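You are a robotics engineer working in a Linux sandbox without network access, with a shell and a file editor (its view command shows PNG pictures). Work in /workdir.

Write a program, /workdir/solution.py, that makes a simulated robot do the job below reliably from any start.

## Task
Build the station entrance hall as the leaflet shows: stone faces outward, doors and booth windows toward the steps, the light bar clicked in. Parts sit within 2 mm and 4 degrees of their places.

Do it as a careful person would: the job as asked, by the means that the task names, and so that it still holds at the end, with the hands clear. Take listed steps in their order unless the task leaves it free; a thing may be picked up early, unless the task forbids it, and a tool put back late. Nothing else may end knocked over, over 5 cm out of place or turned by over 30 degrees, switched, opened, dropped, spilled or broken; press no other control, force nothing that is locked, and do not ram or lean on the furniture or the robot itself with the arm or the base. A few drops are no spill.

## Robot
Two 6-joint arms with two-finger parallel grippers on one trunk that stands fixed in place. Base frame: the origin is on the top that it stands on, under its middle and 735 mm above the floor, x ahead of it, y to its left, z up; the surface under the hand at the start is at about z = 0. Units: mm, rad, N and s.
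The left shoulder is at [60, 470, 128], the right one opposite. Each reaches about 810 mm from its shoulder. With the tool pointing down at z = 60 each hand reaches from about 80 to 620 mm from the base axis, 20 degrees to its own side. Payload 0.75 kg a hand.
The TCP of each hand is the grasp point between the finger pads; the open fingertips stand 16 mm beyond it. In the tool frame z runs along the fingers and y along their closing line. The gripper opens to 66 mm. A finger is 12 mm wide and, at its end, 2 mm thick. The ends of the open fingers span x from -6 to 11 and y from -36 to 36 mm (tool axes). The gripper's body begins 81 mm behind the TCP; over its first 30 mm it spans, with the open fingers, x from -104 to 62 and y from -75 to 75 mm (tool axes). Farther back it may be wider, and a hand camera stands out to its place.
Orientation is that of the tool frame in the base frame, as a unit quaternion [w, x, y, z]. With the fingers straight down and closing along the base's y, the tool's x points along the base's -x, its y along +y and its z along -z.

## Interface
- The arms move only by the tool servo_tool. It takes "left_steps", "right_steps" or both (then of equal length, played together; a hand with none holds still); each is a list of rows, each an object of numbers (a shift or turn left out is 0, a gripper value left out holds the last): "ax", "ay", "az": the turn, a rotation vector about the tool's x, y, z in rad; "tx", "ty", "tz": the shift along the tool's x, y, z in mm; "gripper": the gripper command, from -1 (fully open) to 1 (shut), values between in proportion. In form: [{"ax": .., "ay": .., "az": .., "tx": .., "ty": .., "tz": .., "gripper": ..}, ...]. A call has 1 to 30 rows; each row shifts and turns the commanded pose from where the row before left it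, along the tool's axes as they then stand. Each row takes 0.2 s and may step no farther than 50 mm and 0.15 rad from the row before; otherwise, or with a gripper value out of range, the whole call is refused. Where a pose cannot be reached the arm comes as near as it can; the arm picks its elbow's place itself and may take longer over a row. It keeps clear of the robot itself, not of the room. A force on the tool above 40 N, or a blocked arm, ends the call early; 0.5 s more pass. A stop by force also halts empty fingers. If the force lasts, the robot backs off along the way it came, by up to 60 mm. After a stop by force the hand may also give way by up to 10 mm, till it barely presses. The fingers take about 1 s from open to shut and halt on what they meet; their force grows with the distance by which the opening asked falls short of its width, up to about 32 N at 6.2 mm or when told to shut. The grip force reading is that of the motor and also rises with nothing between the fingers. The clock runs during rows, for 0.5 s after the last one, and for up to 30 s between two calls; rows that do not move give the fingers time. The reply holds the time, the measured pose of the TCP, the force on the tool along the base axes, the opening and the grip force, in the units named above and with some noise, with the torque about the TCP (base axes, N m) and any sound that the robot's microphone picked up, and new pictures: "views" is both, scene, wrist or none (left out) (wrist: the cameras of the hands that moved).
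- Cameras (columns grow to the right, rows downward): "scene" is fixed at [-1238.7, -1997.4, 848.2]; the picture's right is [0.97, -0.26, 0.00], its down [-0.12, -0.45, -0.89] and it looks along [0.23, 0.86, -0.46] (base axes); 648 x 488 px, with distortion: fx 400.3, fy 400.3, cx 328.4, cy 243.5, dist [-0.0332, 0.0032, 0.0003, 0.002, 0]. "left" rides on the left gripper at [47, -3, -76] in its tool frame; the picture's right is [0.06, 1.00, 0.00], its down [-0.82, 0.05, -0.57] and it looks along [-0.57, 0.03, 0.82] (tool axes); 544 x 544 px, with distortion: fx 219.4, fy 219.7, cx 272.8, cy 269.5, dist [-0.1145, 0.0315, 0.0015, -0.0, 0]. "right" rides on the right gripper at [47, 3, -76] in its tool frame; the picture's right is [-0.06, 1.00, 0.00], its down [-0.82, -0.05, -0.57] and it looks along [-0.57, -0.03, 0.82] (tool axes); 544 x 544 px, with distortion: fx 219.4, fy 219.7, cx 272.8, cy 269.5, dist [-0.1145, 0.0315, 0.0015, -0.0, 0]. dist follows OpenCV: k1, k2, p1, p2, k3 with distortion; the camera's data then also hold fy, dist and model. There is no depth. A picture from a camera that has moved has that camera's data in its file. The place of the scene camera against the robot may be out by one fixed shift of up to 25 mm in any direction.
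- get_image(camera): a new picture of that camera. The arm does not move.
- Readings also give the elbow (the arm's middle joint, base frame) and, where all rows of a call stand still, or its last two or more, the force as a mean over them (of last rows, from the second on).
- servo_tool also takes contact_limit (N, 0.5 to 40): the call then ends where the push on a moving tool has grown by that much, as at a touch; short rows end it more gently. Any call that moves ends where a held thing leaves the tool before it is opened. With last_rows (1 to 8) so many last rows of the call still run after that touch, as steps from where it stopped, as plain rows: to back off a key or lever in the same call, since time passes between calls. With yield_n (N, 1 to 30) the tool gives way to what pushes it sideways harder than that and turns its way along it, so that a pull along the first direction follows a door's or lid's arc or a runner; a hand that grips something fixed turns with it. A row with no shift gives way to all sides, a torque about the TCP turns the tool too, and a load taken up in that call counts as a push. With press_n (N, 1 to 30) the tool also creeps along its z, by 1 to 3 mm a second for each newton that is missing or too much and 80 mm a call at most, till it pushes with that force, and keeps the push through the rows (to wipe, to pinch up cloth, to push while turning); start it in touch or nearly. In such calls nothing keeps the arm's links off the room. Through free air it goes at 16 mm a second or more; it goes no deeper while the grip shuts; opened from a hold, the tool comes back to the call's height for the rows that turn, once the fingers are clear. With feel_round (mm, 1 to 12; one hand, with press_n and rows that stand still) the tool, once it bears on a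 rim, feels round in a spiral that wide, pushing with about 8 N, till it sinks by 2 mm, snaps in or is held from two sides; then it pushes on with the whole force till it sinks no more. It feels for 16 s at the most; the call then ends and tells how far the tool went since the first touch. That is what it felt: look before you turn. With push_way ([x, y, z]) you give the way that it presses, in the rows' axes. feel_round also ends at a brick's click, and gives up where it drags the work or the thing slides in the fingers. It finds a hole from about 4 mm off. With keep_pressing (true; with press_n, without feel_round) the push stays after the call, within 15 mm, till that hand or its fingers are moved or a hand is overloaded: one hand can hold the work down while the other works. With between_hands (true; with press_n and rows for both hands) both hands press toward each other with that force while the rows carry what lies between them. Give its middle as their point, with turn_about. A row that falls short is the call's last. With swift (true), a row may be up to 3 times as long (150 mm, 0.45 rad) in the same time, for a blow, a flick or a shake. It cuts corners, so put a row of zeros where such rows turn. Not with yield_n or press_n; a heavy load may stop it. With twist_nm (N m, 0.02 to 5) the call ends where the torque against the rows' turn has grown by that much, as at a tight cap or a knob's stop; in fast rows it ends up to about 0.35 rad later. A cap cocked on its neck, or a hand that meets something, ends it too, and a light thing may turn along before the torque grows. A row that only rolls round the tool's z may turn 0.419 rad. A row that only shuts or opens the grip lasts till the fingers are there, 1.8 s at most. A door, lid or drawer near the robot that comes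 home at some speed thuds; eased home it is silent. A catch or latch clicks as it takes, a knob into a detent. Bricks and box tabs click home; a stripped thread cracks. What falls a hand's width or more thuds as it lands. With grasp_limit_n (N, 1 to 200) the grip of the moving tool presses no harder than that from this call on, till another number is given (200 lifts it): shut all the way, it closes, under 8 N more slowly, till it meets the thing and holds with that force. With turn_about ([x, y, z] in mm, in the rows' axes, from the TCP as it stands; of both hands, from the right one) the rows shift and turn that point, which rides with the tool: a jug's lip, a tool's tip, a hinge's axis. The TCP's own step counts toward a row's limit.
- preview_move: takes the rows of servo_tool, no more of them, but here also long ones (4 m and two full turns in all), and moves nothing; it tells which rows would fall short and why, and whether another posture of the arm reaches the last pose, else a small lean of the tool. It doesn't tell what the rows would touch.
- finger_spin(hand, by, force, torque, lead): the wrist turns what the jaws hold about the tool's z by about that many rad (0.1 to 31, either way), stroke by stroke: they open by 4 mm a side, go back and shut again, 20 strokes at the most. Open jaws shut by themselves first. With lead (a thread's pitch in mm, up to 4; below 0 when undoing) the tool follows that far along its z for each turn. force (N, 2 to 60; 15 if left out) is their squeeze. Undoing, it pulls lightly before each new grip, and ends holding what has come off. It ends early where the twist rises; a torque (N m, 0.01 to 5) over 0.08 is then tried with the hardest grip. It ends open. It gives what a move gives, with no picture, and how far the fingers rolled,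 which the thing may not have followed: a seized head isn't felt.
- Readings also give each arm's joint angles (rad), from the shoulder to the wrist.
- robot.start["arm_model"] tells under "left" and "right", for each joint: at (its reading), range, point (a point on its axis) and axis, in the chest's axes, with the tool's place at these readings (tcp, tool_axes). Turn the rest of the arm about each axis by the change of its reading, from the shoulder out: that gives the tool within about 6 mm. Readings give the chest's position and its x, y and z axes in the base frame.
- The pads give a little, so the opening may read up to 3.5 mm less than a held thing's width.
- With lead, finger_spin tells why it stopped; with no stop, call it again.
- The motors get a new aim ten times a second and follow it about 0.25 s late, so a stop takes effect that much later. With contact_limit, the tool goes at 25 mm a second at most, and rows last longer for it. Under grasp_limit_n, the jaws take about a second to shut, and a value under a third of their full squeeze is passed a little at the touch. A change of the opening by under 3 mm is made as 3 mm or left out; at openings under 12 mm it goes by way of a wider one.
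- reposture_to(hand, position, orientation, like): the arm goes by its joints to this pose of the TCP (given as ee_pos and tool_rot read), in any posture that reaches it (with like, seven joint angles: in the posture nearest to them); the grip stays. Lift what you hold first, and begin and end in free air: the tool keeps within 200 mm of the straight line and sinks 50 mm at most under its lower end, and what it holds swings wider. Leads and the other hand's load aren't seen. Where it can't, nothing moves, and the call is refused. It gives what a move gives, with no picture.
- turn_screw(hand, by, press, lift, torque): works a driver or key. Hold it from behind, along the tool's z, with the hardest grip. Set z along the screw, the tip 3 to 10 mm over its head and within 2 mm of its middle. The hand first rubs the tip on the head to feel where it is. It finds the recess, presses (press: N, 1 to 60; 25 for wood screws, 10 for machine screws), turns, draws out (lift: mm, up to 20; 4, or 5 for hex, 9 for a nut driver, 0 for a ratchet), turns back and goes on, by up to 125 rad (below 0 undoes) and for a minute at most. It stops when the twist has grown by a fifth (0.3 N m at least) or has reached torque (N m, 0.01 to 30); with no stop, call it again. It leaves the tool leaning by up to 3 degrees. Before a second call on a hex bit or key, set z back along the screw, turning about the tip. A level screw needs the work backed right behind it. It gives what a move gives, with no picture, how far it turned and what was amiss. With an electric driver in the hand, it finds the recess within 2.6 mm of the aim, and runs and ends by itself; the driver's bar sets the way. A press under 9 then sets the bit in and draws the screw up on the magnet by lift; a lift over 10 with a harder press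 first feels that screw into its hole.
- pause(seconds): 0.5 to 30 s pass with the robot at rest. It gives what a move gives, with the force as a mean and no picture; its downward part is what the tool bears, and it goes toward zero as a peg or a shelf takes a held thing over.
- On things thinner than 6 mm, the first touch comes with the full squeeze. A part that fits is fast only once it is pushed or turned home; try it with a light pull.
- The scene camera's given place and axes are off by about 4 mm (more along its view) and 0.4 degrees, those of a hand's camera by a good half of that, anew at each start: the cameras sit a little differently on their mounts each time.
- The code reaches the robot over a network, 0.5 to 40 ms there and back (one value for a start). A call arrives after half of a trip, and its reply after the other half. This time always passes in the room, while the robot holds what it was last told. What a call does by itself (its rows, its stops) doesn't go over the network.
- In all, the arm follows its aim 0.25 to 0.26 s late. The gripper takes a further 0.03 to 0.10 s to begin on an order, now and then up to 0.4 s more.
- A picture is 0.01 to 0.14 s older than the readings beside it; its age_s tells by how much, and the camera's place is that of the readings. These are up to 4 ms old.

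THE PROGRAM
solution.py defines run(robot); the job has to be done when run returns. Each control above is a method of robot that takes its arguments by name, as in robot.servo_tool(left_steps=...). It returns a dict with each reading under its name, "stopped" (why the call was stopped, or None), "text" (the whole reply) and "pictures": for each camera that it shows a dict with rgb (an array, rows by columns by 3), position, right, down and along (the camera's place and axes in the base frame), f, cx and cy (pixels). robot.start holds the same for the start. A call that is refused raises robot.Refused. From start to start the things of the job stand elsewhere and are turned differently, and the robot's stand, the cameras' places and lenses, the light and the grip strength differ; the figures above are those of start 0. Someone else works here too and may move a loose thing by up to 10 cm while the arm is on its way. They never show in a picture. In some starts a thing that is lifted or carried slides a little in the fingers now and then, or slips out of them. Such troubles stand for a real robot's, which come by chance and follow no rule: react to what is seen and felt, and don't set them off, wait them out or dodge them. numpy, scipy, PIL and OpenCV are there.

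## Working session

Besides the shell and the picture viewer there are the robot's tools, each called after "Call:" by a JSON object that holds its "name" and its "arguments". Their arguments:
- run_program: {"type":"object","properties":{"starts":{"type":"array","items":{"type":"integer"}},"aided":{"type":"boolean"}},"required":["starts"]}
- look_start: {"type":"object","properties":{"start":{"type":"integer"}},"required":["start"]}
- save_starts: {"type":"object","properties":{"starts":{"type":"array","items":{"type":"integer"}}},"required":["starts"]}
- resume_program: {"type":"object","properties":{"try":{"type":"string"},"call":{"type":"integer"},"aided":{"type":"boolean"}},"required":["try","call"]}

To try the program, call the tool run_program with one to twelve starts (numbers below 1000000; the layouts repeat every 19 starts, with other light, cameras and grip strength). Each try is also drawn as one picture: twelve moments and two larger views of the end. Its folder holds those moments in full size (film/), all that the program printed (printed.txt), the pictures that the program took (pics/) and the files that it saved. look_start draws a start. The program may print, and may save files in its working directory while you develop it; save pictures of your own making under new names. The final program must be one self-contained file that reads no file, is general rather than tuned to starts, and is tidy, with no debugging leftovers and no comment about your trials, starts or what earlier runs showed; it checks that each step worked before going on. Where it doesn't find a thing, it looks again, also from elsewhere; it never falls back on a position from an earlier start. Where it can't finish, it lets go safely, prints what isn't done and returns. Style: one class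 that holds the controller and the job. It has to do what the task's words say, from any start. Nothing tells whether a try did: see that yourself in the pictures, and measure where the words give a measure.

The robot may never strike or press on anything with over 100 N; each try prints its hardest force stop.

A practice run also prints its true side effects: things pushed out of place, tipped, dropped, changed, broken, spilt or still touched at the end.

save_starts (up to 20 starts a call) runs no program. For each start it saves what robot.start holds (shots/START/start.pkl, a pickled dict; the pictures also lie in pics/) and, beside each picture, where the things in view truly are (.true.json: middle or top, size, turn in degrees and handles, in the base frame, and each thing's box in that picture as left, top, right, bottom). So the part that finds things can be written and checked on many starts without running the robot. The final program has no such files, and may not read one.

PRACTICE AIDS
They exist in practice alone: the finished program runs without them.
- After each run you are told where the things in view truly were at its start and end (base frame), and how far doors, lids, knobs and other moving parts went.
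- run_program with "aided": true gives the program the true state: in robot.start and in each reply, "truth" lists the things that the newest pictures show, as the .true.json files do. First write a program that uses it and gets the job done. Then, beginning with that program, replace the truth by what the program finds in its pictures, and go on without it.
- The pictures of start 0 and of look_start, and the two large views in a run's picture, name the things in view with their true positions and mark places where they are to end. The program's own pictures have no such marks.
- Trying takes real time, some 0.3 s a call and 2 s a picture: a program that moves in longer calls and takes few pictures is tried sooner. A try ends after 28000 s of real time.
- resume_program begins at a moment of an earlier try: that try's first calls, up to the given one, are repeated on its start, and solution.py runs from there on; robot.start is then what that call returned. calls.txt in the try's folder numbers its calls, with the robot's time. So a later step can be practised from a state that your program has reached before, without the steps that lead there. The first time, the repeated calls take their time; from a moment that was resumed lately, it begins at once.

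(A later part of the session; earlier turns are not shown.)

View /workdir/tmp/m.png

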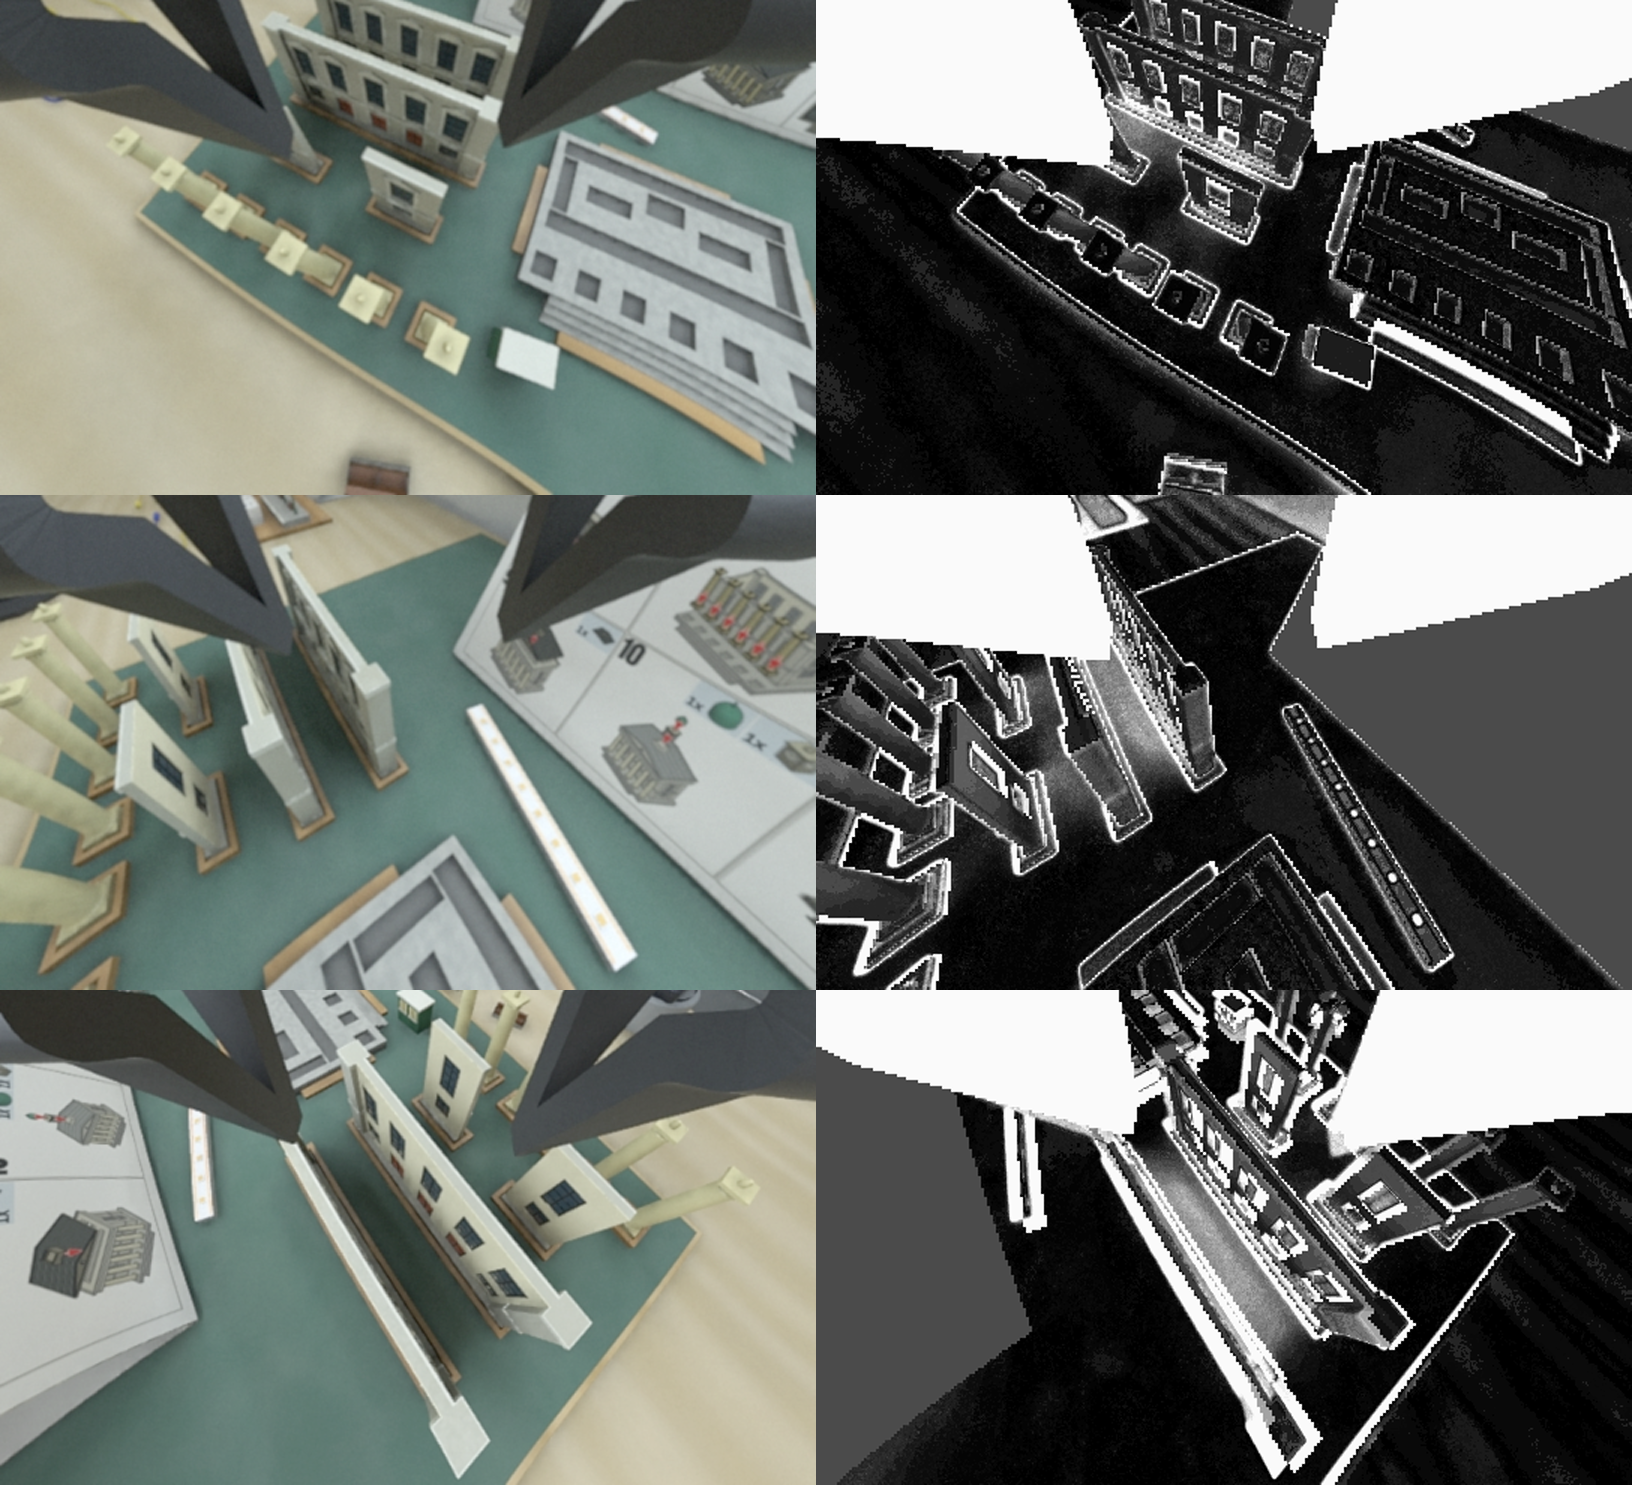

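```bash
cd /workdir; wc -l src/*.py dev/*.py tmp/*.py | tail -80
```

```text
   132 src/a_geometry.py
   142 src/b_shapes.py
   107 src/c_parts.py
   131 src/d_vision.py
   122 src/d_vision2.py
   178 src/e_control.py
    89 src/f_plan.py
    46 src/g_find.py
     9 dev/data.py
    52 dev/ex.py
    32 dev/geo.py
    20 dev/kin.py
    99 dev/lab.py
    19 dev/parts.py
   110 dev/shapes.py
    25 dev/survey_probe.py
    51 tmp/ba.py
    37 tmp/ba2.py
    22 tmp/bias.py
    21 tmp/bl.py
    24 tmp/cal.py
    16 tmp/cal2.py
    17 tmp/cs.py
    23 tmp/det.py
    16 tmp/fing.py
    81 tmp/fitall.py
    28 tmp/gt.py
    12 tmp/hand.py
    11 tmp/ins.py
    25 tmp/kin0.py
    14 tmp/kp.py
     6 tmp/lg.py
   421 tmp/lib.py
    32 tmp/loc6.py
    14 tmp/mont.py
     8 tmp/odd.py
    19 tmp/or1.py
    19 tmp/or2.py
    21 tmp/ortho.py
    14 tmp/ov.py
    75 tmp/pfit.py
    14 tmp/show.py
  2354 total
```

```bash
cd /workdir; cat src/a_geometry.py src/b_shapes.py src/c_parts.py
```

```text
"""Builds the model station entrance hall with two soft arms and their hand cameras.

The parts are known by their shapes and are found by fitting these shapes to the
pictures. The base plate anchors the frame in which the arms are calibrated.
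"""
from itertools import islice, product
from types import SimpleNamespace as Record

import cv2
import numpy as np
from scipy.spatial import ConvexHull
from scipy.spatial.transform import Rotation

# ------------------------------------------------------------------ geometry

DEG = np.pi / 180
X, Y, Z = np.eye(3)


def frame(p=(0, 0, 0), R=np.eye(3)):
    T = np.eye(4)
    T[:3, :3], T[:3, 3] = R, p
    return T


def inverse(T):
    return frame(-T[:3, 3] @ T[:3, :3], T[:3, :3].T)


def carry(T, points):
    return np.asarray(points) @ T[:3, :3].T + T[:3, 3]


def skew(v):
    return np.array([[0, -v[2], v[1]], [v[2], 0, -v[0]], [-v[1], v[0], 0]])


def spin(v):
    """The rotation matrix of a rotation vector."""
    angle = np.sqrt(np.dot(v, v)) + 1e-12
    K = skew(v) / angle
    return np.eye(3) + np.sin(angle) * K + (1 - np.cos(angle)) * K @ K


def nudge(T, x):
    """T shifted by x[:3] and turned about its own origin by x[3:], in world axes."""
    return frame(T[:3, 3] + x[:3], spin(x[3:]) @ T[:3, :3])


def offset(A, B):
    """The nudge that takes B to A."""
    return np.r_[A[:3, 3] - B[:3, 3], Rotation.from_matrix(A[:3, :3] @ B[:3, :3].T).as_rotvec()]


def shifted(T, v):
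    return frame(T[:3, 3] + v, T[:3, :3])


def upright(x, y, z, yaw=0):
    return frame((x, y, z), spin(Z * yaw))


def heading(T):
    return np.arctan2(T[1, 0], T[0, 0])


def tightness(mm, degrees):
    """The information matrix of a pose that is known to within these spreads."""
    return np.diag(np.r_[np.ones(3) / mm, np.ones(3) / degrees / DEG] ** 2)


def downward(yaw, pitch=0):
    """A tool that points down, its camera on the side opposite to yaw, leaning toward yaw."""
    return spin(Z * yaw) @ spin(-Y * pitch) @ np.diag([-1.0, 1, -1])


# ---------------------------------------------------------------- kinematics

HANDS = ('right', 'left')
SHOULDER = {'left': np.array([60, 470, 128.0]), 'right': np.array([60, -470, 128.0])}
JOINT_SIGNS = {'left': np.array([-1, 1, 1, -1, 1, -1]), 'right': np.ones(6)}
UPPER_ARM, FOREARM, HAND = np.array([59.75, 0, 300.03]), 300.0, 199.73
JOINT_LOW = np.array([-2.6, -1.2, 0.36, -2.9, 0.2, -3.0])
JOINT_HIGH = np.array([2.6, 1.2, 2.9, 2.9, 2.15, 3.0])
LINK_WEIGHTS = (7.8, 8.8, 8.8)
FRICTION_MIDDLE = np.array([0, -0.35, 0.25, 0, 0, 0]) * DEG
FRICTION_BAND = np.array([0.28, 0.65, 0.5, 0.25, 0.25, 0.3]) * DEG


def chain(hand, q):
    """The tool's pose, and a point on and the direction of each joint's axis."""
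    R1 = spin(Z * q[0])
    R2 = R1 @ spin(Y * q[1])
    R3 = R2 @ spin(Y * q[2])
    R4 = R3 @ spin(Z * q[3])
    R6 = R4 @ spin(Y * q[4]) @ spin(Z * q[5])
    shoulder = SHOULDER[hand]
    elbow = shoulder + R2 @ UPPER_ARM
    wrist = elbow + R3[:, 2] * FOREARM
    return (frame(wrist + R6[:, 2] * HAND, R6),
            np.array([shoulder, shoulder, elbow, wrist, wrist, wrist]),
            np.array([Z, R1[:, 1], R1[:, 1], R3[:, 2], R4[:, 1], R6[:, 2]]))


def jacobian(points, axes, at):
    return np.vstack([np.cross(axes, at - points).T, axes.T])


def joints_of(hand, T):
    """The elbow-up joint angles of a tool pose, or None beyond the arm's length."""
    w = T[:3, 3] - HAND * T[:3, 2] - SHOULDER[hand]
    upper, crook = np.linalg.norm(UPPER_ARM), np.arctan2(UPPER_ARM[0], UPPER_ARM[2])
    c = (w @ w - upper ** 2 - FOREARM ** 2) / (2 * upper * FOREARM)
    if abs(c) > 1:
        return None
    bend = np.arccos(c)
    q1 = np.arctan2(w[1], w[0])
    q2 = (np.arctan2(np.hypot(w[0], w[1]), w[2]) - crook
          - np.arctan2(FOREARM * np.sin(bend), upper + FOREARM * c))
    M = (spin(Z * q1) @ spin(Y * (q2 + bend + crook))).T @ T[:3, :3]
    return np.array([q1, q2, bend + crook, np.arctan2(M[1, 2], M[0, 2]),
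                     np.arccos(np.clip(M[2, 2], -1, 1)), np.arctan2(M[2, 1], -M[2, 0])])


def gravity_torques(hand, q):
    T, points, axes = chain(hand, q)
    centres = ((points[1] + points[2]) / 2, (points[2] + points[3]) / 2, points[3] + T[:3, 2] * 100)
    levers = np.cross(Z, axes)
    return sum(weight / 1000 * ((points - centre) * levers).sum(1) * (np.arange(6) <= last)
                for weight, centre, last in zip(LINK_WEIGHTS, centres, (1, 2, 5)))


# -------------------------------------------------------------------- shapes

(ANY, HIDDEN, MAT, TABLE, PLY, PAVING, PIT, STONE, WHITE, CREAM, SAND, SLATE, BROWN, GREEN, TEAL,
 GLASS, LED, ORANGE, DARK, RED) = range(20)
COLOURS = np.array([
    (0, 0, 0), (0, 0, 0), (70, 100, 90), (183, 176, 144), (165, 150, 112), (166, 175, 172),
    (90, 96, 96), (175, 184, 166), (192, 202, 190), (222, 228, 204), (218, 220, 166),
    (98, 112, 116), (105, 76, 58), (85, 132, 96), (85, 150, 136), (48, 58, 60), (239, 239, 228),
    (185, 150, 108), (58, 63, 67), (120, 52, 30)], float)


def box(xs, ys, zs, stuff):
    return np.array(list(product(xs, ys, zs)), float), stuff


def block(w, d, z0, z1, stuff, x=0, y=0):
    return box((x - w / 2, x + w / 2), (y - d / 2, y + d / 2), (z0, z1), stuff)


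def lathe(rings, stuff, n=16):
    a = (np.arange(n) + 0.5) * 2 * np.pi / n
    return np.vstack([np.c_[r * np.cos(a), r * np.sin(a), np.full(n, z)] for r, z in rings]), stuff


def slab(w, d, z0, z1, stuff, holes):
    """A plate with holes (w, d, x, y), cut into boxes."""
    ys = sorted({-d / 2, d / 2} | {y + s * hd / 2 for _, hd, _, y in holes for s in (-1, 1)})
    boxes = []
    for y0, y1 in zip(ys, ys[1:]):
        cuts = [x + s * hw / 2 for hw, hd, x, y in holes for s in (-1, 1)
                if abs((y0 + y1) / 2 - y) < hd / 2]
        xs = [-w / 2] + sorted(cuts) + [w / 2]
        boxes += [box(span, (y0, y1), (z0, z1), stuff) for span in zip(xs[::2], xs[1::2])]
    return boxes


def shape(solids, step=2.5):
    """A union of convex solids, with points along the edges that lie in the open."""
    planes, starts, stuffs, rows = [], [], [], []
    for corners, stuff in solids:
        hull = ConvexHull(corners)
        faces, face_of = np.unique(hull.equations.round(5), axis=0, return_inverse=True)
        starts.append(len(planes))
        planes += list(faces)
        stuffs += [stuff] * len(faces)
        for i, k in product(range(len(face_of)), range(3)):
            j = hull.neighbors[i, k]
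            if i < j and face_of[i] != face_of[j]:
                a, b = corners[np.delete(hull.simplices[i], k)]
                length = np.linalg.norm(b - a)
                n = max(1, int(length / step))
                rows += [np.r_[a + t * (b - a), (b - a) / length, faces[face_of[i], :3],
                               faces[face_of[j], :3]] for t in (np.arange(n) + 0.5) / n]
    corners = np.vstack([c for c, _ in solids])
    s = Record(planes=np.array(planes, np.float32), starts=np.array(starts), stuffs=np.array(stuffs),
               owner=np.repeat(np.arange(len(starts)), np.diff(np.r_[starts, len(planes)])),
               corners=corners, low=corners.min(0), high=corners.max(0))
    s.middle = (s.low + s.high) / 2
    p, along, n1, n2 = np.split(np.array(rows), 4, 1)
    free = (gap(s, p + 0.15 * (n1 - 0.6 * n2)) > 0) | (gap(s, p + 0.15 * (n2 - 0.6 * n1)) > 0)
    s.points, s.along, s.n1, s.n2 = p[free], along[free], n1[free], n2[free]
    s.box = box(*zip(s.low, s.high), ANY)[0]
    return s


def skin(s, step):
    """Points on a grid over the shape's surface, with their normals, stuffs and areas."""
    rows = []
    for axis, sign in product(range(3), (-1, 1)):
        counts = np.ceil((s.high - s.low) / step).astype(int)
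        counts[axis] = 1
        cell = (s.high - s.low) / counts
        aims = s.low + (np.indices(counts).reshape(3, -1).T + 0.5) * cell
        origin = s.middle + np.eye(3)[axis] * sign * 20000
        rays = (aims - origin) / np.linalg.norm(aims - origin, axis=1, keepdims=True)
        reach, who, stuff, normal = cast([body(s, np.eye(4))], origin, rays)
        k = (who == 0) & (np.abs(normal).argmax(1) == axis)
        area = np.prod(cell) / cell[axis] / np.abs(normal[k, axis])
        rows.append(np.c_[origin + rays[k] * reach[k, None], normal[k], stuff[k], area])
    rows = np.vstack(rows)
    return Record(points=rows[:, :3], normals=rows[:, 3:6], stuffs=rows[:, 6].astype(int), areas=rows[:, 7])


def probes_of(s, step):
    """Points on the shape's faces and edges, about step apart, to test it against others."""
    points = np.vstack([s.corners, s.points, skin(s, step).points])
    return points[np.unique((points / step * 1.3).round(), axis=0, return_index=True)[1]]


def gap(s, points):
    """A lower bound of each point's distance from the shape; below 0 inside it."""
    heights = points.astype(np.float32) @ s.planes[:, :3].T + s.planes[:, 3]
    return np.maximum.reduceat(heights, s.starts, 1).min(1)


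def clearance(clouds, obstacles, cap=30.0):
    """For each cloud of points its least gap from the obstacles, up to cap."""
    least, low, high = np.full(len(clouds), cap), clouds.min(1), clouds.max(1)
    for thing in obstacles:
        s, corners = thing.shape, carry(thing.T, thing.shape.box)
        rows = np.flatnonzero(np.maximum(corners.min(0) - high, low - corners.max(0)).max(1) < least)
        local = carry(inverse(thing.T), clouds[rows])
        r, k = np.nonzero(np.maximum(s.low - local, local - s.high).max(2) < least[rows, None])
        np.minimum.at(least, rows[r], gap(s, local[r, k]))
    return least


def cast(bodies, origin, rays):
    """For each unit ray the distance, index, stuff and normal of the body that it meets."""
    n = len(rays)
    reach, who, stuff, normal = np.full(n, np.inf), np.full(n, -1), np.zeros(n, int), np.zeros((n, 3))
    for i, body in enumerate(bodies):
        s, R = body.shape, body.T[:3, :3]
        o, d = (origin - body.T[:3, 3]) @ R, rays @ R + 1e-9
        a, b = (s.low - o) / d, (s.high - o) / d
        near, far = np.minimum(a, b).max(1), np.maximum(a, b).min(1)
        hits = np.flatnonzero((near <= far) & (far > 0) & (near < reach))
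        batch = 1000000 // len(s.planes)
        for k in (hits[j:j + batch] for j in range(0, len(hits), batch)):
            slope = d[k].astype(np.float32) @ s.planes[:, :3].T + 1e-12
            t = -(s.planes[:, :3] @ o + s.planes[:, 3]).astype(np.float32) / slope
            enter = np.where(slope < 0, t, -np.inf)
            inward = np.maximum.reduceat(enter, s.starts, 1)
            outward = np.minimum.reduceat(np.where(slope > 0, t, np.inf), s.starts, 1)
            inward[(inward > outward) | (inward <= 0)] = np.inf
            face = np.where(s.owner == inward.argmin(1)[:, None], enter, -np.inf).argmax(1)
            nearer = inward.min(1) < reach[k]
            k, face = k[nearer], face[nearer]
            reach[k], who[k], stuff[k] = inward.min(1)[nearer], i, s.stuffs[face]
            normal[k] = s.planes[face, :3] @ R.T
    return reach, who, stuff, normal


def shade(stuff, normal):
    return COLOURS[stuff] * (0.55 + 0.45 * np.clip(normal[:, 2], -0.4, 1))[:, None]


def body(form, T, info=None, **more):
    """A shape in the world; with info, a fit may move it about the pose that it has now."""
    return Record(shape=form, T=T, prior=T, info=info, **more)


# ------------------------------------------------------------ kit and hands
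# A part's frame: origin in the middle of its foot, x along it, front toward -y.

MAT_TOP, PLATE_TOP, SOCKET_DEPTH, PLAY = 9.0, 21.0, 5.0, 0.4
COLUMN_XS = [(k - 2.5) * 32.12 for k in range(6)]
SOCKETS = ([(174, 14, 0, 50.1), (174, 14, 0, -14.2), (30, 18, 0, 30)]
           + [(12, 46, s * 80.3, 18) for s in (-1, 1)] + [(36, 14, s * 44.1, 18) for s in (-1, 1)]
           + [(16, 16, x, -48.3) for x in COLUMN_XS])


def prism(outline, ys, stuff):
    return np.array([(x, y, z) for y in ys for x, z in outline], float), stuff


def taper(sections, stuff):
    return np.array([(x, y, z) for z, xs, ys in sections for x in xs for y in ys], float), stuff


def turned(solid, R):
    return solid[0] @ R.T, solid[1]


def wall(length, depth, bays, doors=()):
    """A wall with a stone front, a plain back and two rows of windows."""
    xs = (-length / 2, length / 2)
    solids = [block(length, depth, 0, 9, STONE), box(xs, (-3, 0), (9, 100), STONE),
              box(xs, (0, 3), (9, 100), CREAM), box(xs, (-3.9, 0), (96, 100), STONE)]
    for bay in bays:
        solids += [block(16.3, 6.2, 48, 84.5, GLASS, x=bay * 30.6),
                   block(16.3, 6.2, *((9, 37, RED) if bay in doors else (17, 37, GLASS)), x=bay * 30.6)]
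    piers = [block(14, 14, 9, 100, STONE, x=s * (length / 2 - 7)) for s in (-1, 1)]
    return solids + piers * (len(bays) > 1)


def dials(radius, proud, stuff):
    ring = [(radius * np.cos(a), 21 + radius * np.sin(a)) for a in np.arange(12) * np.pi / 6]
    dial = prism(ring, (-12 - proud, 12 + proud), stuff)
    return [dial, turned(dial, spin(Z * np.pi / 2))]


def part(name, solids, turns=1):
    """A shape that can be searched for; it looks the same in so many turns about its z."""
    s = shape(solids)
    size = s.high - s.low
    s.name, s.turns = name, turns
    s.skin = skin(s, np.sqrt(size @ np.roll(size, 1) / 130))
    s.probes = probes_of(s, 6)
    return s


PLATE = part('base plate', slab(189, 127, -SOCKET_DEPTH, 0, PAVING,
                                [(w + 2 * PLAY, d + 2 * PLAY, x, y) for w, d, x, y in SOCKETS])
             + [block(189, 127, MAT_TOP - PLATE_TOP, -SOCKET_DEPTH, PIT)])
COLUMN = part('column', [block(16, 16, 0, 11, SAND), lathe([(6.3, 11), (5.6, 94)], SAND),
                         lathe([(5.6, 94), (7.7, 97)], SAND, 8), block(16, 16, 97, 100, SAND),
                         lathe([(2.2, 100), (2.2, 103), (1.1, 106)], SAND, 8)], 4)
WINDOW_WALL = part('window wall', wall(174, 14, range(-2, 3)))
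DOOR_WALL = part('door wall', wall(174, 14, range(-2, 3), (-1, 0, 1)))
SIDE_WALL = part('side wall', wall(46, 12, [0]))
FRAME = part('ceiling frame', slab(187, 125, 17.3, 22.3, WHITE, [(180, 118, 0, 0)])
             + slab(181, 120, 0, 17.3, WHITE, [(147.4, 50, 0, 19), (147.4, 16, 0, -30)]))
ROOF = part('roof', [prism(((-89.5, 0), (89.5, 0), (-89.5, 5.4), (89.5, 5.4), (0, 29.4)), (-58.5, 58.5), SLATE),
                     block(32, 32, 20, 38, STONE)] + slab(32, 32, 38, 44, STONE, [(25, 25, 0, 0)]), 2)
TURRET = part('turret', [block(24, 24, 0, 33.5, STONE), block(28, 28, 33.5, 36.3, WHITE),
                         lathe([(4, 36.3), (4, 42.5), (2.5, 44)], STONE, 8)]
              + dials(8.7, 0.2, DARK) + dials(7.5, 0.4, LED), 4)
DOME = part('dome', [lathe([(12, 0), (12, 10.5), (11.3, 14.7), (9.2, 18.4), (6, 21.2), (2, 22.7)], TEAL),
                     lathe([(1.5, 22.7), (0.3, 30)], TEAL, 6)], 16)
BOOTH = part('booth', [block(30, 18, 0, 33.5, GREEN), block(32, 20, 33.5, 36, WHITE)]
             + [block(10.3, 1, 17.6, 31.6, SAND, x=s * 7.3, y=-8.7) for s in (-1, 1)])
BENCH = part('bench', [block(36, 14, 0, 5.5, PAVING), block(36, 12, 5.5, 10, BROWN),
                       block(36, 3, 10, 17, BROWN)], 2)
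BAR = part('light bar', [block(147, 13, 0, 7.5, LED)], 2)

# The work board in the plate's frame: mat, steps and battens, racks, and the leaflet that leans behind.
RACKS = ([(174, 14, -235, y) for y in (53, -2)] + [(46, 12, x, -57) for x in (-285, -185)]
         + [(16, 16, -135 - 40 * k, -117) for k in range(6)])
MAT_BOARD = shape([block(760, 520, -PLATE_TOP, -13, PLY, y=98), block(752, 512, -13, -12, MAT, y=98)], 20)
BOARD = [MAT_BOARD,
         shape([taper([(-12, (-74, 74), (-81, -63.5)), (-3, (-74, 74), (-69, -63.5))], PAVING),
                block(114, 163, -12.5, -7, ORANGE, y=-9), block(207, 76, -12.5, -7, ORANGE, y=-9)], 20),
         shape([block(w + 9, d + 9, -12.5, -6.5, ORANGE, x, y) for w, d, x, y in RACKS], 20),
         shape([taper([(-12, (-212, 212), (160, 310)), (252, (-212, 212), (306, 310))], ANY)], 20)]
ROOM = ([shape([box((-60, 900), (-1200, 1200), (-20, 0), TABLE)], 500),
         shape([lathe([(54, 0), (54, 40), (40, 90)], ANY), lathe([(32, 90), (32, 900)], ANY, 8)], 50)]
        + [shape([(lathe(rings, DARK, 8)[0] + (*SHOULDER[hand][:2], 0), DARK) for rings in (
            [(111, 0), (111, 20)], [(76, 20), (76, 75)], [(60, 75), (60, 170)])], 50) for hand in HANDS])

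FINGERS = [shape([taper([(z, xs, np.multiply(ys, side)) for z, xs, ys in (
    (16.5, (-3.5, 8.5), (0, 2.5)), (-10, (-12, 16), (0, 11)), (-40, (-23, 26), (3, 28)),
    (-80, (-28, 30), (5, 31)))], HIDDEN)], 4) for side in (-1, 1)]
PALM = shape([box((-28, 28), (-75, 75), (-115, -72), HIDDEN),
              box((-104, -28), (-22, 22), (-130, -81), HIDDEN),
              box((28, 66), (-24, 24), (-115, -68), HIDDEN),
              box((-35, 35), (-35, 35), (-225, -115), HIDDEN)], 8)
LOWER_ARM = shape([box((-35, 35), (-35, 35), (-FOREARM - 30, 25), HIDDEN)], 15)
for limb, spacing in ((FINGERS[0], 5), (FINGERS[1], 5), (PALM, 11), (LOWER_ARM, 25)):
    limb.probes = probes_of(limb, spacing)


def hand_bodies(T, opening):
    return [body(PALM, T)] + [body(finger, T @ frame(Y * side * opening / 2))
                              for finger, side in zip(FINGERS, (-1, 1))]


def cloud(bodies):
    return np.vstack([carry(b.T, b.shape.probes) for b in bodies])
```

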